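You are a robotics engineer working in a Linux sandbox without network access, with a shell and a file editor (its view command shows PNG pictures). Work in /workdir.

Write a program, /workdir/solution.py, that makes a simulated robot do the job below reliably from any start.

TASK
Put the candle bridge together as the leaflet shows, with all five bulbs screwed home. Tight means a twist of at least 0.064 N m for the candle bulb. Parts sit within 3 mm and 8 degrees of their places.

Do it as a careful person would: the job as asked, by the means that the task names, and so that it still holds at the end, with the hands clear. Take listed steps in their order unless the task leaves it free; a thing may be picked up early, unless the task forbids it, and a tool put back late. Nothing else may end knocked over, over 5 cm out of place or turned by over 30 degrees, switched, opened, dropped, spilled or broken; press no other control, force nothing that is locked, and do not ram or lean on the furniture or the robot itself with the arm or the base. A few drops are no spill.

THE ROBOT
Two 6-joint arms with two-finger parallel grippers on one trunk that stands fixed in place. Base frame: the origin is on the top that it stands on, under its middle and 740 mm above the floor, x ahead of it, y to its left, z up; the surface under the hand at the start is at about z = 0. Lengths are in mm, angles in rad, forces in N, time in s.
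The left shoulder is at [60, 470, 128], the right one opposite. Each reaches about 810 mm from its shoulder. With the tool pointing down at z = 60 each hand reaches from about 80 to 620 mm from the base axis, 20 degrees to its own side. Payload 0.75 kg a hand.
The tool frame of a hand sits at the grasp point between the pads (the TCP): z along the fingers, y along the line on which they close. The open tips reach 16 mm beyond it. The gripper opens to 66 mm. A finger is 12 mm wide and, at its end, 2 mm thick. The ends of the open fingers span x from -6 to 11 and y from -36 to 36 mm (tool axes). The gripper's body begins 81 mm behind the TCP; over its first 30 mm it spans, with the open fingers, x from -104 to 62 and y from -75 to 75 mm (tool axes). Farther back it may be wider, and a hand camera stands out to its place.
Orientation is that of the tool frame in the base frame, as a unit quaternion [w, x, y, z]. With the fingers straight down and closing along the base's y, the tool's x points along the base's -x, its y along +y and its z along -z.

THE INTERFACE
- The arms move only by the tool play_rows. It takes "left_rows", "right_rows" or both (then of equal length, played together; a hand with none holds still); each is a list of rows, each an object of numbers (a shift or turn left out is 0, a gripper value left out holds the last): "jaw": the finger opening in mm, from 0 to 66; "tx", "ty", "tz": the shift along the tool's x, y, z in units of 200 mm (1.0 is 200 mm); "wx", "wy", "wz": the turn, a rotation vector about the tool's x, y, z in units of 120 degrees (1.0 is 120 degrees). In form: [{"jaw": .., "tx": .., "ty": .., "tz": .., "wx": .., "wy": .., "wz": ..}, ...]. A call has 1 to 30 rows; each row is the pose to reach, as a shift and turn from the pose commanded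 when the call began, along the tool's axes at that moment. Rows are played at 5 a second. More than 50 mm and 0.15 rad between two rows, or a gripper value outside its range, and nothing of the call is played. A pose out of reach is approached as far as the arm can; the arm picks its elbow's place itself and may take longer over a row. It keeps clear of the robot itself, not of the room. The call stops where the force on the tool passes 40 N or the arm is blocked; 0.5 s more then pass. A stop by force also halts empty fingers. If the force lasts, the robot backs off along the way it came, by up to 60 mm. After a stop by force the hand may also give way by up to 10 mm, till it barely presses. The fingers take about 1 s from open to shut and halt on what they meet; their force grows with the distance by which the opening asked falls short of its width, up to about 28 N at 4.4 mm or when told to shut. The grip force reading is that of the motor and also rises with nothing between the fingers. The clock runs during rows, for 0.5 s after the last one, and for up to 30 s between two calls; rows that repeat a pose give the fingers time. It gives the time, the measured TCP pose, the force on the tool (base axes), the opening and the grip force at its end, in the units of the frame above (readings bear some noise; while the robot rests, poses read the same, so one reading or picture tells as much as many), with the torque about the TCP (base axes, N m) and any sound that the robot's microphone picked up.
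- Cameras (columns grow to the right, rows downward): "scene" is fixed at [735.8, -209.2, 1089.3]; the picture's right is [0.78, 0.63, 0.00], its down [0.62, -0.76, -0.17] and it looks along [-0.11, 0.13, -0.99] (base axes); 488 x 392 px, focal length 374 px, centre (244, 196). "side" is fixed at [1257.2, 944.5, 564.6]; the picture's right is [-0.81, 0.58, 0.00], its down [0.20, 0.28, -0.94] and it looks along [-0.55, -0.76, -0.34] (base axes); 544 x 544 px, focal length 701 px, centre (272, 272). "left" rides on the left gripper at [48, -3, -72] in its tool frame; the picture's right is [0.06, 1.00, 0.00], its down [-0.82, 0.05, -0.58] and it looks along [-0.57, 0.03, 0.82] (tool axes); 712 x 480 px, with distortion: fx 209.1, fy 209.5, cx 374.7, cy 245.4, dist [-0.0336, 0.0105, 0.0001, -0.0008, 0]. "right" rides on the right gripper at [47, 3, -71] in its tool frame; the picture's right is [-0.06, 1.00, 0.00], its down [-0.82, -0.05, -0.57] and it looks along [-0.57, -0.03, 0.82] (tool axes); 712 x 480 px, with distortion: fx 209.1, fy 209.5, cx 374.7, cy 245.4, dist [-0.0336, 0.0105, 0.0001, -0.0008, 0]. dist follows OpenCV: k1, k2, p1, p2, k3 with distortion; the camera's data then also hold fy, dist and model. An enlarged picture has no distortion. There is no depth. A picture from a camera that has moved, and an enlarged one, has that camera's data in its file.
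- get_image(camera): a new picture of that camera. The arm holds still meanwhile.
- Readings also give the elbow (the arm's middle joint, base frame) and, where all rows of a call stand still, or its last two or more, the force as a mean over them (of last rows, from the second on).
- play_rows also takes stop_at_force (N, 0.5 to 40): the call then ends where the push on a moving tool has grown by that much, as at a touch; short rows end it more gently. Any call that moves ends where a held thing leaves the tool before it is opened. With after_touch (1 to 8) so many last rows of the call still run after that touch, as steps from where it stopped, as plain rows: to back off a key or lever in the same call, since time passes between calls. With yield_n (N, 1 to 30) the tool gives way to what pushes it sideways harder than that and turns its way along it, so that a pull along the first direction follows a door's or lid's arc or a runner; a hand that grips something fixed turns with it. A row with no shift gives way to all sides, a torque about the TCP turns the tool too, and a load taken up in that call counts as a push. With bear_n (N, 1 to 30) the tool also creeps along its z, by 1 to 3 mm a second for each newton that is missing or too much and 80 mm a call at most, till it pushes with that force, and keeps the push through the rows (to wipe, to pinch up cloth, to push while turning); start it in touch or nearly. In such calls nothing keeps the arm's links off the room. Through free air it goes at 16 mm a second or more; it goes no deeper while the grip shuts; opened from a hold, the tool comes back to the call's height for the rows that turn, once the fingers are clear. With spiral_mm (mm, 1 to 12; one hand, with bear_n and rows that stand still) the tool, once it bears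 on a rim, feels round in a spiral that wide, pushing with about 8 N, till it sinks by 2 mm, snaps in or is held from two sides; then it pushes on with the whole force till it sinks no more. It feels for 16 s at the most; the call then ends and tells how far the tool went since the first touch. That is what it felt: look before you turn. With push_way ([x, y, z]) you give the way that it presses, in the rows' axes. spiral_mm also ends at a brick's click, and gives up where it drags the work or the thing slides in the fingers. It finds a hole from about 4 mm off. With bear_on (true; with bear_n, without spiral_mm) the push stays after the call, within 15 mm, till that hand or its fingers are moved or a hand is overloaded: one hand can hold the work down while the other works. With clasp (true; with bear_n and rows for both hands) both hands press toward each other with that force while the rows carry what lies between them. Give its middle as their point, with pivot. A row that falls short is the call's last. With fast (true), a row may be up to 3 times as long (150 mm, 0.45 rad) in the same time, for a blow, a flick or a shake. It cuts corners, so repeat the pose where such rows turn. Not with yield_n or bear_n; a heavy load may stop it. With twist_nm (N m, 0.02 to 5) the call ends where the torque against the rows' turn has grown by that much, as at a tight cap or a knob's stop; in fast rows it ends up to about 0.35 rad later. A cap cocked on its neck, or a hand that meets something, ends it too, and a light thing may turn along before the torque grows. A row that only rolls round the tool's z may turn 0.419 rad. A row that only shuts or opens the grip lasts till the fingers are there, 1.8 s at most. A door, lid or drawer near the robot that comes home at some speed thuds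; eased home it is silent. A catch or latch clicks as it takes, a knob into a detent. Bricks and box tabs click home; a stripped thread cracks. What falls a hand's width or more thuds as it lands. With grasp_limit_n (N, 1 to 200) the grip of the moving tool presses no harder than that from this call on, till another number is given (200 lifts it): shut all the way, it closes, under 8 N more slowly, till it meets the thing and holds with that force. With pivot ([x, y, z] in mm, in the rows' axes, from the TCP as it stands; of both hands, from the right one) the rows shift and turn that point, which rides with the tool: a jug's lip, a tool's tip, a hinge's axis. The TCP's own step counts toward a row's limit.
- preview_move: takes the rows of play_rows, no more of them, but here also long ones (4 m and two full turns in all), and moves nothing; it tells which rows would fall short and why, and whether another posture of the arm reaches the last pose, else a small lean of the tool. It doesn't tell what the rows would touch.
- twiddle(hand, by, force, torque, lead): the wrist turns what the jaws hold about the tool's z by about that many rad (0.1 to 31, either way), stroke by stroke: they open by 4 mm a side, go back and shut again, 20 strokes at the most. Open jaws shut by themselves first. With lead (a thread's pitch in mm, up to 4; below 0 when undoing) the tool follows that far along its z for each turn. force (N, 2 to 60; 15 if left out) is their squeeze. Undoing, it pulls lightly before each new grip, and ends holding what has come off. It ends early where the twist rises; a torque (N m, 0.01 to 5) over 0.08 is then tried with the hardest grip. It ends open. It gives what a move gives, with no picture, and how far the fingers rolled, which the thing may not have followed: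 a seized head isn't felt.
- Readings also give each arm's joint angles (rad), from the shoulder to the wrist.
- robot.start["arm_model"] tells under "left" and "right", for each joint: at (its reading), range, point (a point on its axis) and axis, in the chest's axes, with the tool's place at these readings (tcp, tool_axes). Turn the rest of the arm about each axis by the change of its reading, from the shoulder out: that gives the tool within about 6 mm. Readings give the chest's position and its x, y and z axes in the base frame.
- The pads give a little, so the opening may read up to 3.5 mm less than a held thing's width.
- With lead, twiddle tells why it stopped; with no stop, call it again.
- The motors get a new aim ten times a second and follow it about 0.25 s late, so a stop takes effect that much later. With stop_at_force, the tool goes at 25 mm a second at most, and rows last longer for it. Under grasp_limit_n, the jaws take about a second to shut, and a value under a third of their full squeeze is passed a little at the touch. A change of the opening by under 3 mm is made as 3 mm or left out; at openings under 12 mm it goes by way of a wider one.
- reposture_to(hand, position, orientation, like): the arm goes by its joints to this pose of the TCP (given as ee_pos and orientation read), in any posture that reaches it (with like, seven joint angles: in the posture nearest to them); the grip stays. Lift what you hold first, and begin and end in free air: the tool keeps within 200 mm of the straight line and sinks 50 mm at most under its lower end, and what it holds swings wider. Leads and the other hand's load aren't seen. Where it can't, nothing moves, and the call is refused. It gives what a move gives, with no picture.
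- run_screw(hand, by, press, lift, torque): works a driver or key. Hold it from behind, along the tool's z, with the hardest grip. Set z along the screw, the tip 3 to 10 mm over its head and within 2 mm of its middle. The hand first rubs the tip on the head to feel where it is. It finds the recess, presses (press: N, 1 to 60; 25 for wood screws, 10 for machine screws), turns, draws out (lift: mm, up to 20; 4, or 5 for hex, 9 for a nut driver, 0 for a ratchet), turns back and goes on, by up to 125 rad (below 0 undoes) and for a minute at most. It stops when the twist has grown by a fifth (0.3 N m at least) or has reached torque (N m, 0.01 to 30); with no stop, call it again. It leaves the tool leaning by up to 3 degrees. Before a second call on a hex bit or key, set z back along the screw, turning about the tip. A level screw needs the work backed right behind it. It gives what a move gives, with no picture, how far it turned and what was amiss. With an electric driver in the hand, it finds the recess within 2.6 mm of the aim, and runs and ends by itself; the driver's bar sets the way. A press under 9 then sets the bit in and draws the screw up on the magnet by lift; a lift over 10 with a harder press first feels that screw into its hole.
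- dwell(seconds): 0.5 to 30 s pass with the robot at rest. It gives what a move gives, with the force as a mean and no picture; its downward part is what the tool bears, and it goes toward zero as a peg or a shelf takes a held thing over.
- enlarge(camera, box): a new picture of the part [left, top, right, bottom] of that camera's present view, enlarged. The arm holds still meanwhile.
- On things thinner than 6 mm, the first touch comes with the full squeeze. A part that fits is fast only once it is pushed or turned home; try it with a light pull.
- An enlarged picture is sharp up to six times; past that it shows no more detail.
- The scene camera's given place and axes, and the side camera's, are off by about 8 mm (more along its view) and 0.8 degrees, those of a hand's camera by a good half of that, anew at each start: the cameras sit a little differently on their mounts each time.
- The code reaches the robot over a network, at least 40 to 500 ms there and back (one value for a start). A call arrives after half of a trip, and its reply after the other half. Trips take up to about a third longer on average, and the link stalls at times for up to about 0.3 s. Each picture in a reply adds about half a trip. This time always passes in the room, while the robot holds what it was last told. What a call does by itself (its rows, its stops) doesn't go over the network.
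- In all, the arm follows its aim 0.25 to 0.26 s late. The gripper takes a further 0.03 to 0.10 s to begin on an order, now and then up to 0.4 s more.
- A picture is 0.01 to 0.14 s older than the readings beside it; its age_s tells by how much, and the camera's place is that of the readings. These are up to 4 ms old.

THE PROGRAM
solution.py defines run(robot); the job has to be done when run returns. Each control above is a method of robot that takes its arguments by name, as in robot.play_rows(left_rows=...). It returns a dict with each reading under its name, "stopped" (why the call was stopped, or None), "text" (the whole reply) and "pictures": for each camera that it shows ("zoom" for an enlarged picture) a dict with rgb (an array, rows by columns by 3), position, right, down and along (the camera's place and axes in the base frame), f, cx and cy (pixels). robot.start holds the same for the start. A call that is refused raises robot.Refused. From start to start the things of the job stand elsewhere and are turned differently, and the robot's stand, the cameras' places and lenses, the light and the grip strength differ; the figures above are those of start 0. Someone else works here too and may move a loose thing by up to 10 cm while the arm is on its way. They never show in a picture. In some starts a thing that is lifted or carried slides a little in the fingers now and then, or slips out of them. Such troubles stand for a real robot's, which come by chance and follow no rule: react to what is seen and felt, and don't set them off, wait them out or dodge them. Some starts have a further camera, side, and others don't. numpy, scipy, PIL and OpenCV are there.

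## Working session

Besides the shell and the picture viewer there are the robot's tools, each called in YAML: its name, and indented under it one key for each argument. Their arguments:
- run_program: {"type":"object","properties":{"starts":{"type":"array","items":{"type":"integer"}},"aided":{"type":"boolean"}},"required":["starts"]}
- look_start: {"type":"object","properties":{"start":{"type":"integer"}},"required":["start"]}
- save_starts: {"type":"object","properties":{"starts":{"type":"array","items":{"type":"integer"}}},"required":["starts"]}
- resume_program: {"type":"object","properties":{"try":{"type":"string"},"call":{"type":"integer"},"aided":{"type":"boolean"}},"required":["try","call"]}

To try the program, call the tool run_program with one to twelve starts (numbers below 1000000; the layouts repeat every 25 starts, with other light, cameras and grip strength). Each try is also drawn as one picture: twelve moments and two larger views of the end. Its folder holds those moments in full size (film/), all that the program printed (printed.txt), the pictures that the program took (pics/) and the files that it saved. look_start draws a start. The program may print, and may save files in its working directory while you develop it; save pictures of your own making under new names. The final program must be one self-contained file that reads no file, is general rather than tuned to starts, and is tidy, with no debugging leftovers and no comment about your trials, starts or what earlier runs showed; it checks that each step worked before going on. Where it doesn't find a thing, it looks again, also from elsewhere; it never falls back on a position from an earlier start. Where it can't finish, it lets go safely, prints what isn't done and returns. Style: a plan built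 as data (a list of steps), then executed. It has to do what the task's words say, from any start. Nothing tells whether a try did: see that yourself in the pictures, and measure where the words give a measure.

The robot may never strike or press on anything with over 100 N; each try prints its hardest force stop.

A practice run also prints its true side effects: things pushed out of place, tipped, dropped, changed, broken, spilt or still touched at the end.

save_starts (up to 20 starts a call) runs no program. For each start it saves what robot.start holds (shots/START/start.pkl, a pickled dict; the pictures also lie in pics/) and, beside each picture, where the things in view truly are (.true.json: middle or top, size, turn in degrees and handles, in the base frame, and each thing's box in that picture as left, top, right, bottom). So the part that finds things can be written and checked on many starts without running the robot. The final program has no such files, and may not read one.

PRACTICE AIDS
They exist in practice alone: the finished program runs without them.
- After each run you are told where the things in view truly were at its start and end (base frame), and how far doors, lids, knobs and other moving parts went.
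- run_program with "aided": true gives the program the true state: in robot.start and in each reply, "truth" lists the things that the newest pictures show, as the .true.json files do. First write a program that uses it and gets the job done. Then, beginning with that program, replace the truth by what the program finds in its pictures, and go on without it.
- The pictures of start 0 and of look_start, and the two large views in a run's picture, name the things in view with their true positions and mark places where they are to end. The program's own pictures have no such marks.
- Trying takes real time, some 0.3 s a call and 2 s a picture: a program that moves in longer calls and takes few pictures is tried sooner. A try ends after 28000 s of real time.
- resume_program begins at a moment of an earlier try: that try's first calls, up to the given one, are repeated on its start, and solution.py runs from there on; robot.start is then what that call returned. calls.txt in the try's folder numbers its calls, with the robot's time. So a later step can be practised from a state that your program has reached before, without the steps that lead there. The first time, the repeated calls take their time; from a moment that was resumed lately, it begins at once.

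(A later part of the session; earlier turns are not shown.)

```bash
cd /workdir; cat src/h_plan.py src/g_world.py
```

```text
# ---------------------------------------------------------------- room for the hand

def hand_points():
    """Points on the hand (tool frame), on which side of the jaw each rides, and how many of them are the fingers'."""
    finger = []
    for z in (16, 11, 5, -3, -13, -25, -38, -50, -63):
        left, right, inner, outer = (np.interp(-z, -FINGER[:, 0], FINGER[:, k]) for k in range(1, 5))
        finger += [(x, outer, z) for x in np.linspace(left, right, 3 if z > 0 else 4)] + [(left, inner, z), (right, inner, z)]
    finger = np.array(finger)
    body = [(x, y, -76) for x in (-19, 0, 19) for y in np.linspace(-75, 75, 11)]
    body += [(x, y, -98) for x in (-19, 19) for y in (-75, 75)] + [(x, y, -97) for x in (-35, 32) for y in (-25, 0, 25)]
    body += [(x, y, z) for x in (42, 62) for y in (-8, 8) for z in (-72, -94)]
    body += [(x, y, z) for x, z in ((-114, -118), (-105, -96), (-84, -105), (-62, -114), (-48, -105)) for y in (-23, 0, 23)]
    body += [(40 * np.cos(a), 40 * np.sin(a), z) for a in np.arange(8) * np.pi / 4 for z in (-135, -190)]
    sides = np.r_[np.full(len(finger), -1), np.ones(len(finger)), np.zeros(len(body))]
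    return np.float32(np.vstack([finger * (1, -1, 1), finger, body])), np.float32(sides), 2 * len(finger)


HAND_POINTS, JAW_SIDES, FINGER_POINTS = hand_points()
ARM_POINTS = 8
# Room sideways (by its number) and below that fingers, body and arm must have, should have and would like,
# and what each lack costs; last, the room on a journey.
ROOM_SIZES = (0, 2, 4, 8, 14, 42, 60)
ROOM_NEEDS = np.repeat([((0, 0), (1, 1), (2, 2), (4, 18)), ((2, 4), (3, 7), (4, 12), (4, 20)),
                        ((5, 40), (5, 50), (6, 60), (6, 62))],
                       (FINGER_POINTS, len(HAND_POINTS) - FINGER_POINTS, ARM_POINTS), 0).astype(np.int32)
ROOM_COSTS = (np.inf, 1.2, 0.4)
SKINS = {kind: shape.skin(0.7)[:, :3] for kind, shape in SHAPES.items()}
LONGEST = 598.0


class Room:
    """The heights of all that stands on the table, widened by several margins."""

    def __init__(self, world, without=()):
        self.cells, heights = world.terrain.cells, world.terrain.heights.copy()
        pegs = [apply(T, PEG.skin(0.7)[:, :3]) for shape, T in world.solids('rack') if shape is PEG]
        sheet = np.mgrid[-205:8:0.7, -219:219:0.7, 0:1].reshape(3, -1).T
        sheet[:, 2] = np.interp(sheet[:, 0], (-205, -160, -148, 8), (0, 270, 270, 0))
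        X = np.vstack(pegs + [apply(world.fixtures['leaflet'], sheet)]
                      + [apply(part.T, SKINS[part.kind]) for part in world.parts if part not in without])
        np.maximum.at(heights.ravel(), self.cells(X), np.round(X[:, 2]).astype(np.int16))
        self.maps = np.array([cv2.dilate(heights, cv2.getStructuringElement(
            cv2.MORPH_ELLIPSE if r < 20 else cv2.MORPH_RECT, (2 * r + 1,) * 2)) for r in ROOM_SIZES])

    def spare(self, X, needs):
        return (X[..., 2] - needs[:, 1] - self.maps.take(self.cells(X) + needs[:, 0] * self.maps[0].size)).min(-1)

    @staticmethod
    def points(arm, q, jaw):
        elbow, wrist, tool = chain(q + arm.zeros)
        tool = np.float32(arm.foot @ tool)
        hand = HAND_POINTS @ np.swapaxes(tool[:, :3, :3], 1, 2) + tool[:, None, :3, 3]
        hand += JAW_SIDES[:, None] * (tool[:, :3, 1] * np.float32(jaw / 2).reshape(-1, 1))[:, None]
        links = [elbow * 0.6, elbow * 0.8] + [elbow + (wrist - elbow) * t for t in np.linspace(0, 1, ARM_POINTS - 2)]
        return np.concatenate([hand, np.float32(apply(arm.foot, np.stack(links, 1)))], 1)

    def cost(self, arm, q, jaw):
        """How cramped the arm is at each set of joint angles."""
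        X, cost, k = self.points(arm, q, jaw), np.zeros(len(q)), np.arange(len(q))
        for rung in (2, 1, 0):
            k = k[self.spare(X[k], ROOM_NEEDS[:, rung]) < 0]
            cost[k] = ROOM_COSTS[rung]
        return cost

    def headroom(self, arm, q):
        """The height that the arm and its load have to spare on a journey, at each set of joint angles."""
        spare = self.spare(self.points(arm, q, max(arm.jaw, arm.opening)), ROOM_NEEDS[:, 3])
        if arm.held:
            T = arm.tool_at(q) @ arm.held.grip
            load = arm.held.part.shape.corners @ np.swapaxes(T[:, :3, :3], 1, 2) + T[:, None, :3, 3]
            spare = np.minimum(spare, self.spare(load, ROOM_NEEDS[:1, 3]))
        return spare


def raised(tools, by):
    """Tool poses moved as nearly upwards as they can be with a thing staying between the open fingers."""
    across = tools[..., :3, 1]
    return shifted(tools, by * unit(UP - across * across[..., 2:]))


def column(arm, T):
    """Joint angles on the way up from a tool pose, every 10 mm, drawn in where the arm is too short."""
    rises = np.arange(0.0, 380, 10)[:, None]
    slanting = np.minimum(rises, 0 if arm.held else 30)
    tools = shifted(raised(T, slanting), (rises - slanting) * UP)
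    wrists = tools[:, :3, 3] - tools[:, :3, 2] * HAND - arm.foot[:3, 3]
    longest = np.clip(dist(wrists[0]), LONGEST, LONGEST + 3)
    beyond = np.hypot(*wrists[:, :2].T) - np.sqrt(np.maximum(longest ** 2 - wrists[:, 2] ** 2, 200 ** 2))
    path = arm.joints_for(shifted(tools, -unit(wrists * (1, 1, 0)) * np.maximum(beyond, 0)[:, None]))
    for below, q in zip(path, path[1:]):
        if np.abs(q - below)[3:].max() > 0.3 or q[4] < JOINT_LOW[4] + 0.03:
            q[3:] = below[3:]
        np.clip(q, JOINT_LOW, JOINT_HIGH, out=q)
    return path


def first_clear(room, arm, path):
    return int(np.argmax(np.r_[room.headroom(arm, path[:-1]) >= 0, True]))


def clear_above(room, arm, T, least=0):
    path = column(arm, T)
    return arm.tool_at(path[max(least, first_clear(room, arm, path))])


def route(room, arm, goal):
    """The lowest clear way to a tool pose, as three joint paths: up, across and down."""
    columns = [column(arm, T) for T in (arm.tool, goal)]
    clear = [first_clear(room, arm, path) for path in columns]
    heights = [arm.tool_at(path)[:, 2, 3] for path in columns]
    for level in range(0, 460, 15):
        up, down = (path[:max(k, np.searchsorted(z, level)) + 1] for path, k, z in zip(columns, clear, heights))
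        across = np.linspace(up[-1], down[-1], int(np.abs(up[-1] - down[-1]) @ (70, 70, 50, 20, 20, 12)) + 2)
        if room.headroom(arm, across).min() >= -2:
            return up, across, down[::-1]
    return None


# ---------------------------------------------------------------- choosing grips and carries

PAD = np.array([4.5, 0.7, 11.0])
BEARINGS = np.arange(90) * 4 * DEG
ABOVE = 14.0
JAW_ROOM = (7.0, 3.5)
SQUEEZES, GENTLE_SQUEEZE, SCREW_SQUEEZE = {'tree': 22, 'cup': 16, 'sleeve': 16, 'bulb': 18}, 9, 22
# The camera sees little of a part that points at it, and little of the bridge from under a level hand.
LEAN_RISKS = ((-78, -65, -55, -45, -12, 0, 55, 65, 78, 90, 110), (0.3, 0.1, 0.2, 0.7, 0.7, 0, 0, 0.2, 1.0, 2.0, 0.6))


def grip_pose(height, lean, pad=PAD):
    """A part's pose in the tool when a point of the pads is at a height on its axis and the tool leans from that axis."""
    R = rot_y(np.pi - lean * DEG)
    return inverse(pose(R, height * UP - R @ pad))


class Grips:
    """Ways to hold a part: for each one its pose in the tool, its width between the pads and a risk."""

    def __init__(self, rows):
        self.rows = rows
        self.poses, self.widths, self.risks = (np.array(values) for values in zip(*rows))


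def firm_grips(kind, heights):
    leans = [0] + [sign * lean for lean in (12, 24, 35, 45, 55, 65, 78, 90, 110, 130) for sign in (1, -1)]
    return Grips([(grip_pose(height, lean), 2 * SHAPES[kind].r, risk + np.interp(lean, *LEAN_RISKS))
                  for height, risk in heights for lean in leans])


def slight_grips(kind, heights):
    """Holds with the very fingertips or from end to end, good enough to shift a part along the table."""
    shape = SHAPES[kind]
    rows = [(grip_pose(height, lean, np.array([x, 0.7, 13.5])), 2 * shape.r, 1.0 + 0.3 * (x != 4.5))
            for height in heights for lean in range(-150, 180, 10) for x in (4.5, 4.5 - 3 * np.sign(lean * np.cos(lean * DEG)))]
    for angle, x in itertools.product((90, -90), (4.5, 2.5, 6.5)):
        R = rot_about(0, angle * DEG)
        rows.append((pose(R, (x, 0.7, 11) - R @ shape.centre), shape.top - shape.bottom, 1.2 + 0.3 * (x != 4.5)))
    return Grips(rows)


FIRM = {'tree': firm_grips('tree', ((20, 0), (24.5, 0.1))), 'cup': firm_grips('cup', ((6.5, 0), (9, 0.15))),
        'sleeve': firm_grips('sleeve', ((30, 0.1), (48, 0))), 'bulb': firm_grips('bulb', ((17.5, 0), (23, 0.4)))}
SLIGHT = {'tree': slight_grips('tree', (15, 20, 25)), 'cup': slight_grips('cup', (6, 9)),
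          'sleeve': slight_grips('sleeve', (8, 30, 52)), 'bulb': slight_grips('bulb', (14, 20, 27, 32))}


def strain(arm, tools):
    """Joint angles for tool poses, and how awkward each is; infinite where it is out of reach."""
    q = arm.joints_for(tools)
    length = np.linalg.norm(tools[..., :3, 3] - tools[..., :3, 2] * HAND - arm.foot[:3, 3], axis=-1)
    cost = (np.maximum(length - 560, 0) / 36) ** 2 + 0.5 * (1 + tools[..., 2, 2]) + 0.5 * np.abs(tools[..., 2, 1])
    cost += 0.08 * q[..., 3] ** 2 + 0.02 * q[..., 5] ** 2 + 3 * np.maximum(0.5 - q[..., 4], 0)
    inside = ((q > JOINT_LOW + 0.04) & (q < JOINT_HIGH - 0.06)).all(-1)
    return q, np.where(inside & (length < LONGEST) & (tools[..., 2, 2] < 0.1), cost, np.inf)


def judge(room, arm, tools, widths, lift):
    """The cost of each tool pose for taking or leaving a part of some width, and the jaw opening to use."""
    q, cost = strain(arm, tools)
    k, widths = cost < np.inf, np.broadcast_to(widths, cost.shape)
    above, there = strain(arm, raised(tools[k], lift))
    cost[k] = np.where(np.abs(above - q[k]).max(1, initial=0) < 0.8, np.maximum(cost[k], there), np.inf)
    cramped, jaws = np.full(cost.shape, np.inf), np.zeros(cost.shape)
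    for spare, risk in zip(JAW_ROOM, (0.0, 0.5)):
        jaw, tight = np.minimum(widths + 2 * spare, WIDE_OPEN), np.where((cost < np.inf) & (cramped > risk), risk, np.inf)
        k = tight < np.inf
        tight[k] += room.cost(arm, q[k], jaw[k])
        k = (tight < np.inf) & (np.abs(tools[..., 2, 1]) > 0.1)
        tight[k] = np.maximum(tight[k], room.cost(arm, arm.joints_for(raised(tools[k], 15)), jaw[k]))
        jaws, cramped = np.where(tight < cramped, jaw, jaws), np.minimum(cramped, tight)
    return cost + cramped, jaws


class Holds:
    """For a part's pose, each grip's best tool pose about the part's axis, with its cost and its jaw opening."""

    def __init__(self, room, arm, T, grips, lift):
        tools = (T @ pose(rot_z(BEARINGS)))[None] @ inverse(grips.poses)[:, None]
        cost, jaws = judge(room, arm, tools, grips.widths[:, None], lift)
        beside = sum(np.minimum(np.roll(cost, by, 1), 4) for by in (-2, -1, 1, 2)) / 4
        cost = 0.85 * cost + 0.15 * beside
        best = np.arange(len(tools)), cost.argmin(1)
        self.cost, self.tools, self.jaws = cost[best], tools[best], jaws[best]


def pick_poses(part):
    """A sleeve is the same from either end."""
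    T = axis_pose(part.T[:3, 3], part.axis, UP if abs(part.axis[2]) < 0.99 else (1, 0, 0))
    if part.kind == 'sleeve' and part.axis[2] < 0.8:
        return [T, T @ pose(rot_y(np.pi), (0, 0, part.shape.top))]
    return [T]


def table_spots(world, room, kind, lying):
    """Clear patches of the table before the bridge and beside the boards."""
    shape, B = SHAPES[kind], world.fixtures['bridge']
    places = [np.array([x, y, 0.0]) for x, y in itertools.product(B[0, 3] + np.array([-115, 115]), (-90, -30, 30, 90))]
    places += [np.array([x, y, 0.0]) for x, y in itertools.product((330, 460), (-560, -490, -340, 340, 490, 560))]
    places = [p for p in places if room.maps[6 if lying else 5].take(room.cells(p)) == 0
              and p[0] < world.fixtures['edge'][0, 3] - 80]
    if not lying:
        return [Spot(kind, None, p - shape.bottom * UP, risk=0.3) for p in places if kind in ('cup', 'sleeve')]
    axes = directions(np.pi / 2, np.arange(8) * np.pi / 4)
    return [Spot(kind, None, p + shape.r * UP - axis * shape.centre[2], axis=axis, risk=3.0)
            for side in (-1, 1) for p in sorted(places, key=lambda p: dist(p, (400, side * 400, 0)))[:1] for axis in axes]


class Carry:
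    """An arm takes a part at a tool pose to a spot, on its way to a seat if any; grip is its pose in the tool."""

    def __init__(self, cost, arm, part, T, tool, jaw, width, spot):
        self.cost, self.arm, self.part, self.tool, self.jaw, self.width, self.spot = cost, arm, part, tool, jaw, width, spot
        self.grip, self.seat, self.failures = inverse(tool) @ T, None, 0
        self.squeeze = GENTLE_SQUEEZE if width > 40 else SQUEEZES[part.kind]


class Planner:
    """Finds the first carry on the cheapest way of some parts of one kind to a seat, or else to the table."""

    CARRY = 2.0

    def __init__(self, world, arms, kind, seat=None, without=()):
        self.world, self.arms, self.kind, self.without = world, arms, kind, without
        self.room, self.known = Room(world, without), {}
        self.upright = [spot for spot in SOCKET_SPOTS + SEATS['bulb'] if spot.kind == kind and world.is_free(spot)]
        self.upright += table_spots(world, self.room, kind, False)
        self.lying = table_spots(world, self.room, kind, True)
        self.goals = [seat] if seat else [spot for spot in self.upright + self.lying if not spot.fixture]

    def holds(self, arm, spot, grips):
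        return Holds(self.room, arm, spot.pose(self.world, spot.let_go), grips, spot.let_go + ABOVE)

    def costs(self, spot):
        """The cost of each arm and firm grip at a spot."""
        if spot not in self.known:
            self.known[spot] = np.array([self.holds(arm, spot, FIRM[self.kind]).cost for arm in self.arms])
        return self.known[spot]

    def stages(self):
        """Ever more spots, each with the cost of getting on from it to a goal, and the cost that is good enough."""
        for stations, good_enough in (([], 6.5), (self.upright, 13.0), (self.upright + self.lying, 16.0)):
            spots = self.goals + [spot for spot in stations if spot not in self.goals]
            there = np.array([self.costs(spot) for spot in spots])
            left = np.array([0 if spot in self.goals else np.inf for spot in spots])
            for _ in range(3):
                onward = there + FIRM[self.kind].risks + self.CARRY + (there + left[:, None, None]).min(0)
                left = np.minimum(left, onward.min((1, 2)) + [spot.risk for spot in spots])
            yield spots, left, good_enough

    def first_carry(self, parts):
        rooms = {part: Room(self.world, [part, *self.without]) for part in parts}
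        places = [(part, T, a, arm) for part in parts for T in pick_poses(part) for a, arm in enumerate(self.arms)]
        grips, choices = FIRM[self.kind], []
        picks = [Holds(rooms[part], arm, T, grips, 25.0) for part, T, _, arm in places]

        def choose(place, holds, grips, onward, spots):
            part, T, _, arm = place
            total = onward + holds.cost + grips.risks + self.CARRY
            s, g = np.unravel_index(total.argmin(), total.shape)
            if total[s, g] < np.inf:
                choices.append(Carry(total[s, g], arm, part, T, holds.tools[g], holds.jaws[g], grips.widths[g], spots[s]))

        def best():
            return min(choices, key=lambda carry: carry.cost + carry.part.failures, default=None)

        for spots, left, good_enough in self.stages():
            there = np.array([self.costs(spot) for spot in spots]) + left[:, None, None]
            for place, holds in zip(places, picks):
                choose(place, holds, grips, there[:, place[2]], spots)
            if choices and best().cost < good_enough:
                return best()
        flat = [k for k, spot in enumerate(spots) if not spot.fixture and left[k] < np.inf]
        for place in places if flat else ():
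            part, T, _, arm = place
            cost = Holds(rooms[part], arm, T, SLIGHT[self.kind], 12.0).cost + SLIGHT[self.kind].risks
            if cost.min() < np.inf:
                grips = Grips([SLIGHT[self.kind].rows[g] for g in np.argsort(cost)[:8]])
                onward = np.array([self.holds(arm, spots[k], grips).cost + left[k] for k in flat])
                choose(place, Holds(rooms[part], arm, T, grips, 12.0), grips, onward, [spots[k] for k in flat])
        return best()

    def leave(self, carry):
        """The spot, the tool pose there and the jaw opening that suit the grip that a part is truly held in."""
        grips = Grips([(carry.grip, carry.width, 0.0)])
        if carry.spot and self.world.is_free(carry.spot):
            holds = self.holds(carry.arm, carry.spot, grips)
            if holds.cost[0] < np.inf:
                return carry.spot, holds.tools[0], holds.jaws[0]
        spots, left, _ = list(self.stages())[-1]
        holds = [self.holds(carry.arm, spot, grips) for spot in spots]
        total = np.minimum(left, 50) + [hold.cost[0] for hold in holds]
        k = total.argmin()
        return (spots[k], holds[k].tools[0], holds[k].jaws[0]) if total[k] < np.inf else None


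def carried_along(tool, old, new):
    """A tool pose moved with a part, without following the part's turn about its own axis."""
    return nudged(tool, np.r_[new[:3, 3] - old[:3, 3], turn_onto(old[:3, 2], new[:3, 2])], old[:3, 3])


def viewpoint(room, arm, at, solids, aside=0.0, distance=210.0):
    """A clear tool pose from which the camera sees a point between the fingers, from a bearing beside the arm's own."""
    bearing = np.arctan2(*(at - arm.shoulder)[1::-1])
    swing, tilt, roll = np.mgrid[-60:61:30, 0:61:15, -150:151:50].reshape(3, -1) * DEG
    R = tool_axes(bearing + swing, tilt, roll)
    sight = R @ unit((-0.35, 0, 1))
    tools = pose(R, at - distance * sight - R @ arm.mount[:3, 3])
    q, cost = strain(arm, tools)
    cost += 3 * np.linalg.norm(sight - directions(152 * DEG, bearing + aside), axis=1) + 0.1 * np.abs(q - arm.q).sum(1)
    cost[room.headroom(arm, q) < 0] = np.inf
    order = [k for k in np.argsort(cost)[:30] if cost[k] < np.inf]
    return next((tools[k] for k in order if not hidden(solids, at - distance * sight[k], at[None])[0]), None)


SCREW_GRIPS = np.array([grip_pose(18, 0, np.array([0, 0.7, 11]))] + [grip_pose(18.5, lean) for lean in (15, 25, 35, 45, 55, 65)])
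SCREW_JAW = 32.0


def longest_stroke(room, arms, T):
    """The arm, the grip and the bearings of the longest clockwise turn that a hand can give a bulb."""
    strokes = []
    for arm, (g, grip) in itertools.product(arms, enumerate(SCREW_GRIPS)):
        tools = T @ pose(rot_z(-BEARINGS)) @ inverse(grip)
        q, cost = strain(arm, tools)
        cost[cost < np.inf] += room.cost(arm, q[cost < np.inf], SCREW_JAW) * 3
        linked = (np.maximum(cost, np.roll(cost, -1)) < 3) & (np.abs(q - np.roll(q, -1, 0)).max(1) < 0.2)
        for first in np.nonzero(linked & ~np.roll(linked, 1))[0]:
            arc = np.argmin(np.roll(linked, -first)) * BEARINGS[1]
            strokes.append((arc * (1.5 if g == 0 else 1 - 0.03 * g), arm, grip, -BEARINGS[first], arc))
    return max(strokes, key=lambda stroke: stroke[0])[1:] if strokes else None


# ---------------------------------------------------------------- what is known of the workplace

COUNTS = {'tree': 4, 'cup': 5, 'sleeve': 5, 'bulb': 5}
POST_MOUTHS = [foot + POST_HEIGHT * UP for foot in POST_FEET]
# How far below the mouth of its place a part's foot is: at the least and as a rule when it is let go, and at rest.
DEPTHS = {'tree': (4.5, 9.0, 12.0), 'cup': (6.0, 22.0, POST_HEIGHT + 0.7), 'sleeve': (10.0, 35.0, POST_HEIGHT - 1.7),
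          'bulb': (2.3, 4.2, 4.2)}
STAND_DEPTHS = {'tree': 12.0, 'bulb': 10.3}
BULB_HOME = 9.7


class Spot:
    """A place for a part: a hole or post of a fixture with the depths below its mouth, or a patch of the table."""

    def __init__(self, kind, fixture, mouth, depths=(0.0, 0.0, 0.0), axis=UP, risk=0.0):
        self.kind, self.fixture, self.mouth, self.axis = kind, fixture, np.array(mouth, float), axis
        (self.enough, self.let_go, self.at_rest), self.risk = depths, risk

    def pose(self, world, depth):
        own = axis_pose(self.mouth - depth * UP, self.axis)
        return world.fixtures[self.fixture] @ own if self.fixture else own


SEATS = {kind: [Spot(kind, 'bridge', mouth, DEPTHS[kind], risk=1.0)
                for mouth in (TREE_HOLES if kind == 'tree' else POST_MOUTHS)] for kind in SHAPES}
STAND_SPOTS = [Spot(kind, 'stand', mouth, (depth,) * 3) for kind, depth in STAND_DEPTHS.items() for mouth in STAND_HOLES[kind]]
SOCKET_SPOTS = [Spot('tree', 'bridge', mouth, (7.0, 9.0, 11.0), risk=0.7) for mouth in POST_MOUTHS[1:4]]


class World:
    """The poses of the fixtures and of the parts."""

    def __init__(self, fixtures):
        self.fixtures, self.parts, self.phantoms = fixtures, [], []
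        self.terrain = Terrain(fixtures)

    def solids(self, *names):
        return [solid for name in names for solid in placed(FIXTURES[name], self.fixtures[name])]

    def screens(self):
        return [(LEAFLET_SPACE, self.fixtures['leaflet']), (BEYOND_TABLE, self.fixtures['edge'])]

    def loose(self, kind=None):
        return [part for part in self.parts if not part.seated and kind in (None, part.kind)]

    def seated(self, kind=None):
        return [part for part in self.parts if part.seated and kind in (None, part.kind)]

    def aboard(self):
        return [part for part in self.parts if part.spot]

    def in_seat(self, seat):
        return next((part for part in self.seated() if part.spot is seat), None)

    def short_of(self):
        return [kind for kind, count in COUNTS.items() if sum(part.kind == kind for part in self.parts) < count]

    def adopt(self, fixtures):
        """Take in new poses of fixtures; the parts on the bridge ride with it."""
        back = inverse(self.fixtures['bridge'])
        self.fixtures.update(fixtures)
        for part in self.aboard():
            part.T = self.fixtures['bridge'] @ back @ part.T
        self.terrain = Terrain(self.fixtures)

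    def is_free(self, spot):
        T = spot.pose(self, spot.at_rest)
        centre, r = apply(T, SHAPES[spot.kind].centre), SHAPES[spot.kind].r
        others = self.parts if spot.kind == 'tree' else self.loose()
        return not self.in_seat(spot) and clearance([part.solid for part in others], centre) > r + 1

    def update(self, view, around, radius, screens=(), phantoms=()):
        """Find anew the parts that a view shows about a point; those that it hides are kept as they were."""
        evidence = Evidence(view.around(around, radius + 45, 0.8), self.terrain, self.solids('bridge', 'rack', 'stand'),
                            self.screens() + list(screens))
        inside = [part for part in self.parts if not part.spot and dist(part.centre[:2], around[:2]) < radius]
        shown = [part for part in inside if evidence.shows(part, [other for other in self.parts if other is not part])]
        kept = [part for part in self.parts if part not in shown]
        evidence.explain(kept)
        homes = [Part(spot.kind, spot.pose(self, spot.at_rest)) for spot in STAND_SPOTS]
        found = evidence.find(around, radius, [part for part in homes if dist(part.centre[:2], around[:2]) < radius])
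        found = [part for part in found
                 if not any(other.kind == part.kind and dist(other.centre, part.centre) < 12 for other in phantoms)]
        for part in found:
            twins = [old for old in self.loose(part.kind) if dist(old.centre, part.centre) < 1.6 * part.shape.r]
            part.failures = max([old.failures for old in twins], default=0)
            kept = [old for old in kept if old not in twins]
        self.parts = kept + found
        for kind, count in COUNTS.items():
            spare = sum(part.kind == kind for part in self.parts) - count
            for part in sorted(self.loose(kind), key=lambda part: part.share + 0.1 * (part in found))[:max(spare, 0)]:
                self.parts.remove(part)
        return [part for part in found if part in self.parts]

    def drop(self, part):
        """Forget a part that is not where it was thought to be."""
        if part in self.parts:
            self.parts.remove(part)
```

```bash
cd /workdir; cat src/c_vision.py src/e_scene.py
```

```text
# ---------------------------------------------------------------- pictures and edge fitting

def ramp(x, low, high):
    return np.clip((x - low) / (high - low), 0, 1)


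def paint_likeness(rgb):
    """For white-balanced colours: how well each one suits each paint, from 0 to 1."""
    r, g, b = (rgb[..., k] + 6 for k in range(3))
    light, warm, yellow = (r + g + b) / 3, g / r, b / g
    red = ramp(warm, 0.72, 0.45) * ramp(yellow, 0.55, 0.8)
    return np.stack([
        red,
        ramp(b / r, 0.62, 0.4) * ramp(yellow, 0.9, 0.65) * ramp(warm, 0.25, 0.4),
        ramp(g / np.maximum(r, b), 1.1, 1.35),
        ramp(b / r, 0.65, 0.8) * ramp(warm, 1.25, 1.1) * ramp(light, 40, 80),
        ramp(yellow, 0.92, 0.78) * ramp(warm, 0.6, 0.72) * ramp(light, 40, 70),
        ramp(b / r, 0.9, 0.78) * ramp(warm, 0.45, 0.55),
        ramp(light, 70, 35),
        np.full(r.shape, 0.7, np.float32)], -1)


def directed_edges(rgb):
    """Edge strength from 0 to 1 for eight directions of the normal."""
    tone = np.sqrt(rgb + 8)
    gx, gy = (cv2.Sobel(tone, -1, *d, scale=1 / 8) for d in ((1, 0), (0, 1)))
    xx, xy, yy = (gx * gx).sum(-1), (gx * gy).sum(-1), (gy * gy).sum(-1)
    total = xx + yy + 1e-6
    around = cv2.blur(np.sqrt(total), (7, 7))
    ridge = np.maximum(np.sqrt(total) - 0.6 * around, 0)
    strength = ridge / (ridge + 0.3 + 0.5 * around)
    edges = np.empty((8,) + total.shape, np.float32)
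    for k in range(8):
        c, s = float(np.cos(k * np.pi / 8)), float(np.sin(k * np.pi / 8))
        edges[k] = strength * np.square(np.square((c * c * xx + 2 * c * s * xy + s * s * yy) / total))
    return edges


def direction_bins(normal):
    return np.round(np.arctan2(normal[..., 1], normal[..., 0]) * 8 / np.pi).astype(int) % 8


class View:
    """A picture without distortion, with the pose of its camera (x right, y down, z along)."""

    def __init__(self, pixels, f, middle, T, balance=(1, 1, 1)):
        self.pixels, self.f, self.middle, self.T = pixels, f, np.asarray(middle, float), T
        self.height, self.width = pixels.shape[:2]
        self.balance, self.blurs, self.maps = np.float32(balance), {}, {}

    @property
    def rgb(self):
        clipped = ramp(self.pixels.min(-1, keepdims=True).astype(np.float32), 235, 255)
        return self.pixels * (self.balance + (1 - self.balance) * clipped)

    def part(self, low, high, shrink=1.0):
        """The part of the view between two corners, shrunk."""
        size = np.array([self.width, self.height])
        low = np.clip(low, 0, size - 16 * shrink).astype(int)
        high = np.clip(high, low + 16 * shrink, size).astype(int)
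        pixels = self.pixels[low[1]:high[1], low[0]:high[0]]
        if shrink > 1:
            pixels = cv2.resize(pixels, None, fx=1 / shrink, fy=1 / shrink, interpolation=cv2.INTER_AREA)
        return View(pixels, self.f / shrink, (self.middle - low + 0.5) / shrink - 0.5, self.T, self.balance)

    def around(self, X, radius, finest=0.0):
        """The part of the view that shows a ball about a point, with pixels no finer than so many mm."""
        scale = self.f / max(apply(inverse(self.T), X)[2], 30)
        uv, reach = self.project(X), radius * scale * 1.15 + 8
        return self.part(uv - reach, uv + reach, max(1.0, scale * finest))

    def shrunk(self, shrink):
        return self.part(np.zeros(2), np.array([self.width, self.height]), shrink)

    @property
    def eye(self):
        return self.T[:3, 3]

    def project(self, X):
        local = apply(inverse(self.T), X)
        return local[..., :2] / np.maximum(local[..., 2:], 1e-3) * self.f + self.middle

    def rays(self, uv):
        xy = (np.asarray(uv, float) - self.middle) / self.f
        return np.concatenate([xy, np.ones(xy.shape[:-1] + (1,))], -1) @ self.T[:3, :3].T

    def on_level(self, uv, z):
        rays = self.rays(uv)
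        return self.eye + rays * ((z - self.eye[2]) / rays[..., 2:])

    def contains(self, uv, margin=3):
        return (uv >= margin).all(-1) & (uv[..., 0] < self.width - margin) & (uv[..., 1] < self.height - margin)

    def slopes(self, X):
        """How the picture of each point moves as the point does: N x 2 x 3."""
        local = apply(inverse(self.T), X)
        J = np.zeros((len(X), 2, 3))
        J[:, 0, 0] = J[:, 1, 1] = 1
        J[:, :, 2] = -local[:, :2] / local[:, 2:]
        return J * (self.f / local[:, 2])[:, None, None] @ self.T[:3, :3].T

    def blurred(self, sigma):
        if sigma not in self.blurs:
            self.blurs[sigma] = cv2.GaussianBlur(self.rgb, (0, 0), sigma)
        return self.blurs[sigma]

    def edge_maps(self, shrink):
        """Edge strength in eight directions, and paint likeness, on a picture shrunk by a whole number."""
        if shrink not in self.maps:
            h, w = self.height // shrink, self.width // shrink
            small = cv2.resize(self.rgb[:h * shrink, :w * shrink], (w, h), interpolation=cv2.INTER_AREA)
            small = cv2.GaussianBlur(small, (0, 0), 0.6)
            self.maps[shrink] = directed_edges(small), paint_likeness(small)
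        return self.maps[shrink]


def camera_pose(picture):
    u, _, vt = np.linalg.svd(np.c_[picture['right'], picture['down'], picture['along']])
    return pose(u @ vt, picture['position'])


def view_of(picture, T=None, balance=(1, 1, 1)):
    middle = np.array([picture['cx'], picture['cy']]) - 0.5
    return View(picture['rgb'], picture['f'], middle, camera_pose(picture) if T is None else T, balance)


def grey_balance(view, screens=()):
    """Factors that make the table top, the commonest greyish thing in the workplace, plain grey."""
    X = np.mgrid[200:660:5, -550:550:5, 0:1].reshape(3, -1).T + 0.5
    uv = view.project(X[~hidden(screens, view.eye, X)])
    u, v = uv[view.contains(uv)].astype(int).T
    rgb = view.pixels[v, u] + 1.0
    light = rgb.mean(1)
    tint = rgb / light[:, None]
    centre = np.ones(3)
    for reach in (0.2, 0.1, 0.05):
        near = (np.abs(tint - centre).max(1) < reach) & (light > 60) & (rgb.max(1) < 250)
        if near.sum() > 50:
            centre = np.median(tint[near], axis=0)
    return np.float32(1 / centre)


class Outline:
    """The edges of some solids that a view shows, as points with normals in the picture."""

    def __init__(self, view, solids, screens=(), spacing=6.0):
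        rows = [np.zeros((0, 12))]
        for k, (shape, T) in enumerate(solids):
            eye = apply(inverse(T), view.eye)
            distance = max(dist(eye, shape.centre) - shape.radius / 2, 60)
            uv = view.project(apply(T, shape.centre))
            if distance > 2 * shape.radius and not view.contains(uv, -3 * view.f * shape.radius / distance):
                continue
            edge = shape.outline(eye, spacing * distance / view.f)
            number = 27 * k + isinstance(shape, Block) * (edge[:, 6:9] + 1) @ (9, 3, 1)
            edge = np.c_[apply(T, edge[:, :3]), edge[:, 3:], number, np.full(len(edge), shape.SLACK)]
            edge[:, 3:6], edge[:, 6:9] = edge[:, 3:6] @ T[:3, :3].T, edge[:, 6:9] @ T[:3, :3].T
            edge = edge[view.contains(view.project(edge[:, :3]), 5)]
            others = [s for j, s in enumerate(solids) if j != k]
            rows.append(edge[~hidden(others + list(screens), view.eye, edge[:, :3])])
        rows = np.vstack(rows)
        self.view, self.X, self.paint, self.number, self.slack = view, rows[:, :3], rows[:, 9].astype(int), *rows[:, 10:].T
        self.uv, self.slopes = view.project(self.X), view.slopes(self.X)
        along = unit(np.einsum('nij,nj->ni', self.slopes, rows[:, 3:6]))
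        normal = np.c_[-along[:, 1], along[:, 0]]
        outward = np.einsum('ni,nij,nj->n', normal, self.slopes, rows[:, 6:9])
        self.normal = normal * np.where(outward < 0, -1, 1)[:, None]

    def motion(self, about):
        """How each point moves in the picture with a twist of the solids about a point: N x 2 x 6."""
        return np.concatenate([self.slopes, np.cross((self.X - about)[:, None], self.slopes)], 2)

    def leeway(self):
        """How far each point moves across its edge in the picture as each edge takes up its slack: N x edges."""
        pixels = self.slack * self.view.f / np.linalg.norm(self.X - self.view.eye, axis=1)
        return pixels[:, None] * (self.number[:, None] == np.unique(self.number))

    def scores(self, shifts, shrink):
        """How well the outline lies on edges, for each of some guesses (guesses x N x 2 shifts in pixels)."""
        edges, paints = self.view.edge_maps(shrink)
        h, w = edges.shape[1:]
        uv = (self.uv + shifts + 0.5) / shrink
        bins = direction_bins(self.normal)
        inner = uv - 1.5 * self.normal
        u, v = np.clip(uv[..., 0], 0, w - 1).astype(int), np.clip(uv[..., 1], 0, h - 1).astype(int)
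        iu, iv = np.clip(inner[..., 0], 0, w - 1).astype(int), np.clip(inner[..., 1], 0, h - 1).astype(int)
        return (edges[bins, v, u] * (0.25 + 0.75 * paints[iv, iu, self.paint])).mean(-1)

    def edges_near(self, reach, blur):
        """Edge candidates along each normal: their offsets in pixels and their worth (0 where there is none)."""
        side = int(np.ceil(2 * blur))
        steps = np.arange(-reach - side, reach + side + 1, dtype=np.float32)
        along = np.c_[-self.normal[:, 1], self.normal[:, 0]]
        strip = 0
        for slide in (-1.5, 0, 1.5):
            at = (self.uv + slide * along)[:, None] + steps[:, None] * self.normal[:, None]
            strip = strip + cv2.remap(self.view.blurred(blur), at.astype(np.float32), None, cv2.INTER_LINEAR,
                                      borderMode=cv2.BORDER_REPLICATE) / 3
        n = 2 * reach + 1
        slope = np.linalg.norm(strip[:, 2:] - strip[:, :-2], axis=-1) / 2
        before, here, after = (slope[:, side - 1 + k:side - 1 + k + n] for k in (-1, 0, 1))
        offsets = steps[side:side + n] + np.clip((after - before) / (2 * (2 * here - before - after) + 1e-6), -0.5, 0.5)
        inner, outer = strip[:, :n], strip[:, 2 * side:]
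        contrast = np.linalg.norm(np.sqrt(inner + 8) - np.sqrt(outer + 8), axis=-1)
        likeness = paint_likeness(inner)[np.arange(len(strip)), :, self.paint]
        worth = contrast ** 2 / (contrast ** 2 + 0.6) * (0.25 + 0.75 * likeness)
        worth *= np.sqrt(here / (here.max(1, keepdims=True) + 1e-6))
        return offsets, worth * ((here >= before) & (here > after))


class Fit:
    """A twist (about a point) that lays solids onto their edges, with its covariance.

    Of count edge points in sight, a share was found; least is that share for the worst-supported direction."""

    def __init__(self, twist, about, cov, count=0, found=0.0, least=0.0):
        self.twist, self.about, self.cov, self.count, self.found, self.least = twist, about, cov, count, found, least

    def moved(self, T):
        return nudged(T, self.twist, self.about)


def spread_of(shift, angle):
    """Twist directions scaled by their uncertainty, as columns; each argument is one number or three."""
    scale = np.r_[np.broadcast_to(shift, 3), np.broadcast_to(angle, 3)]
    return np.diag(scale)[:, scale > 0]


def search_edges(outline, about, spread, finest=1):
    """The best twist within the spread, by a coarse-to-fine random search."""
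    rng = np.random.default_rng(0)
    motion = outline.motion(about) @ spread
    n = spread.shape[1]
    flat = motion.reshape(-1, n)
    sizes, axes = np.linalg.eigh(flat.T @ flat / len(motion))
    sizes = np.sqrt(np.maximum(sizes, 1e-9))
    motion = (motion @ axes).astype(np.float32)
    size = np.sqrt(np.prod(np.ptp(outline.uv, axis=0) + 1))
    shrink = int(np.clip(min(sizes.max() / 2, size / 14), finest, 8))
    guesses = rng.normal(size=(900, n)) * np.minimum(1, sizes / shrink) * 1.2
    guesses[0] = 0
    while True:
        for scatter in (1.0, 0.5):
            score = outline.scores(np.einsum('nik,gk->gni', motion, guesses.astype(np.float32)), shrink)
            order = np.argsort(-score * np.exp(-0.012 * (guesses ** 2).sum(1)))[:24]
            best, guesses = guesses[order], np.repeat(guesses[order], 12, 0)
            guesses += rng.normal(size=guesses.shape) * np.minimum(0.6, scatter * shrink / sizes)
            guesses[::12] = best
        if shrink <= finest:
            return spread @ axes @ best[0]
        shrink = max(finest, shrink // 2)


def fit_edges(view, solids, about, spread, screens=(), search=True, blur=1.0, coarse=2):
    """Fit solids, as one rigid body, to a view; spread holds the uncertain twists as columns."""
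    twist, n = np.zeros(6), spread.shape[1]
    nothing = Fit(twist, about, spread @ spread.T)
    if search:
        outline = Outline(view, solids, screens, 10.0)
        if len(outline.X) < 8:
            return nothing
        twist = search_edges(outline, about, spread, coarse)
    z = np.linalg.lstsq(spread, twist, rcond=None)[0]
    for reach, widths in ((7, (3.0, 2.0, 1.5)), (4, (1.4, 1.0, 0.8, 0.8))):
        outline = Outline(view, [(shape, nudged(T, spread @ z, about)) for shape, T in solids], screens, 7.0)
        if len(outline.X) < 8:
            return nothing
        rigid = np.einsum('ni,nik->nk', outline.normal, outline.motion(about + (spread @ z)[:3])) @ spread
        J, (offsets, worth) = np.c_[rigid, outline.leeway()], outline.edges_near(reach, blur)
        step = np.zeros(J.shape[1])
        for width in np.array(widths) * max(1.0, blur):
            share = worth * np.exp(-0.5 * ((offsets - (J @ step)[:, None]) / width) ** 2)
            total = share.sum(1)
            aim = (share * offsets).sum(1) / (total + 1e-9)
            found = total / (total + 0.12)
            information = J.T @ (J * found[:, None]) / width ** 2 + np.eye(len(step))
            step = np.linalg.solve(information, J.T @ (found * aim) / width ** 2 - np.r_[z, 0 * step[n:]])
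        z = z + step[:n]
    least = np.linalg.eigvals(np.linalg.solve(rigid.T @ rigid / width ** 2 + np.eye(n), information[:n, :n])).real.min()
    return Fit(spread @ z, about, spread @ np.linalg.inv(information)[:n, :n] @ spread.T, len(found), found.mean(), least)


# ---------------------------------------------------------------- finding the bridge, the boards and the leaflet

FLAT = spread_of((1, 1, 0), (0, 0, 0.01))


def scene_mosaic(robot, T, zoom=4):
    """The scene camera's view, with enlarged tiles wherever it shows the workplace."""
    picture = robot.get_image(camera='scene')['pictures']['scene']
    view, tile = view_of(picture, T), np.array(picture['rgb'].shape[1::-1])
    uv = view.project(np.mgrid[180:760:25, -620:620:25, 0:61:60].reshape(3, -1).T)
    pixels = cv2.resize(picture['rgb'], None, fx=zoom, fy=zoom, interpolation=cv2.INTER_CUBIC)
    for corner in np.unique((uv[view.contains(uv, 0)] * zoom // tile).astype(int), axis=0) * tile:
        (left, top), (right, bottom) = corner, corner + tile
        box = [int(x // zoom) for x in (left, top, right, bottom)]
        pixels[top:bottom, left:right] = robot.enlarge(camera='scene', box=box)['pictures']['zoom']['rgb']
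    return View(pixels, view.f * zoom, (view.middle + 0.5) * zoom - 0.5, view.T, grey_balance(view))


def find_face(view, likeness, face, around, reach):
    """The level pose, within a reach about a point, at which a flat face best covers what the likeness map marks."""
    corner, sides = face[0], face[1:] - face[0]
    sizes = np.linalg.norm(sides, axis=1)
    t = np.linspace(0.06, 0.94, 8)

    def ring(inset):
        low, high = inset / sizes, 1 - inset / sizes
        shares = [(a, b) for a in (low[0], high[0]) for b in t] + [(a, b) for b in (low[1], high[1]) for a in t]
        return corner + np.array(shares) @ sides

    def scores(guesses, inset, blurred):
        X = np.vstack([ring(inset), ring(-inset)]) @ np.swapaxes(rot_z(guesses[:, 2]), 1, 2)
        uv = view.project(X + guesses[:, None] * (1, 1, 0)).astype(np.float32)
        seen = cv2.remap(blurred, uv, None, cv2.INTER_LINEAR, borderValue=0.5)
        return seen[:, :32].mean(1) - 0.7 * seen[:, 32:].mean(1)

    steps = np.array([16, 16, 6 * DEG])
    guesses = np.array(list(itertools.product(*(np.arange(-r, r + 1e-6, s) for r, s in zip((*reach, 30 * DEG), steps)))))
    guesses[:, :2] += around
    for inset in (16, 10, 6, 6):
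        blurred = cv2.GaussianBlur(likeness, (0, 0), inset * view.f / view.eye[2] / 2)
        best = guesses[np.argmax(scores(guesses, inset, blurred))]
        steps = steps / 2
        guesses = best + steps * np.array(list(itertools.product(range(-2, 3), repeat=3)))
    return pose(rot_z(best[2]), (best[0], best[1], 0))


def top_face(solid):
    """A corner and its two neighbours on the broad upper face of a block."""
    block, T = solid
    k = int(np.argmin(block.half))
    corners = block.corners[block.corners[:, k] == block.high[k]]
    return apply(T, corners[:3])


def fit_fixture(view, name, T, spread, screens=(), search=True):
    solids = placed(FIXTURES[name], T)
    crop = view.around(apply(solids[0][1], solids[0][0].centre), solids[0][0].radius + 40, 1.5 if search else 0.7)
    fit = fit_edges(crop, solids, T[:3, 3].copy(), spread, screens, search, coarse=1)
    return fit.moved(T), fit


def level_pose(T):
    return pose(rot_z(np.arctan2(T[1, 0], T[0, 0])), T[:3, 3] * (1, 1, 0))


def find_fixtures(view, level_camera):
    """Poses of the bridge, the boards and the leaflet; the camera's height and tilt can be put right by the bridge."""
    small = view.shrunk(4)
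    r, g, b = np.moveaxis(small.blurred(0.8) + 6, -1, 0)
    red = ramp(g / r, 0.6, 0.45) * ramp(b / g, 0.6, 0.75)
    warm = ramp(r / b, 1.03, 1.07) * ramp(r, 50, 80)
    T = find_face(small, red, top_face(BRIDGE[0]), (470, 0), (180, 260))
    fits = [fit_fixture(view, 'bridge', T @ pose(rot_z(a)), spread_of((10, 6, 10), 0.02)) for a in (0, np.pi)]
    T = max(fits, key=lambda pair: pair[1].found)[0]
    T, fit = fit_fixture(view, 'bridge', T, spread_of(5, 0.01), search=False)
    if fit.found < 0.4:
        return None
    if level_camera:
        view.T = small.T = level_pose(T) @ inverse(T) @ view.T
    else:
        T = fit_fixture(view, 'bridge', level_pose(T), FLAT * 3)[0]
    found = {'bridge': level_pose(T)}
    boards = [find_face(small, warm * (1 - red), top_face(FIXTURES['stand'][0]), T[:2, 3] + (40, side * 340), (150, 130))
              for side in (-1, 1)]
    warmth = [np.median(cv2.remap(r / b, small.project(apply(B, STAND_HOLES['tree']) + (0, 25, 0))[None]
                                  .astype(np.float32), None, cv2.INTER_LINEAR)) for B in boards]
    for name, B in zip(('rack', 'stand'), boards if warmth[0] > warmth[1] else boards[::-1]):
        fits = [fit_fixture(view, name, B @ pose(rot_z(a)), FLAT * 5) for a in (0, np.pi)]
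        found[name] = fit_fixture(view, name, max(fits, key=lambda pair: pair[1].found)[0], FLAT * 2, search=False)[0]
    L = find_face(small, warm, top_face(FIXTURES['leaflet'][0]), T[:2, 3] - (190, 0), (120, 200))
    found['leaflet'] = fit_fixture(view, 'leaflet', L, FLAT * 5)[0]
    found['edge'] = pose(p=(table_edge(small, T[0, 3] + 90), 0, 0))
    return found


def table_edge(view, start):
    """How far ahead the table top ends, going out from a place on it."""
    X = np.moveaxis(np.mgrid[start:900:2, -150:151:10, 0:1][..., 0], 0, -1)
    light = cv2.remap(view.blurred(0.6).mean(-1), view.project(X).astype(np.float32), None, cv2.INTER_LINEAR)
    light = np.median(light, 1)
    return X[np.argmax(np.r_[light[:-1] < 0.78 * np.median(light[:30]), True]), 0, 0]
```

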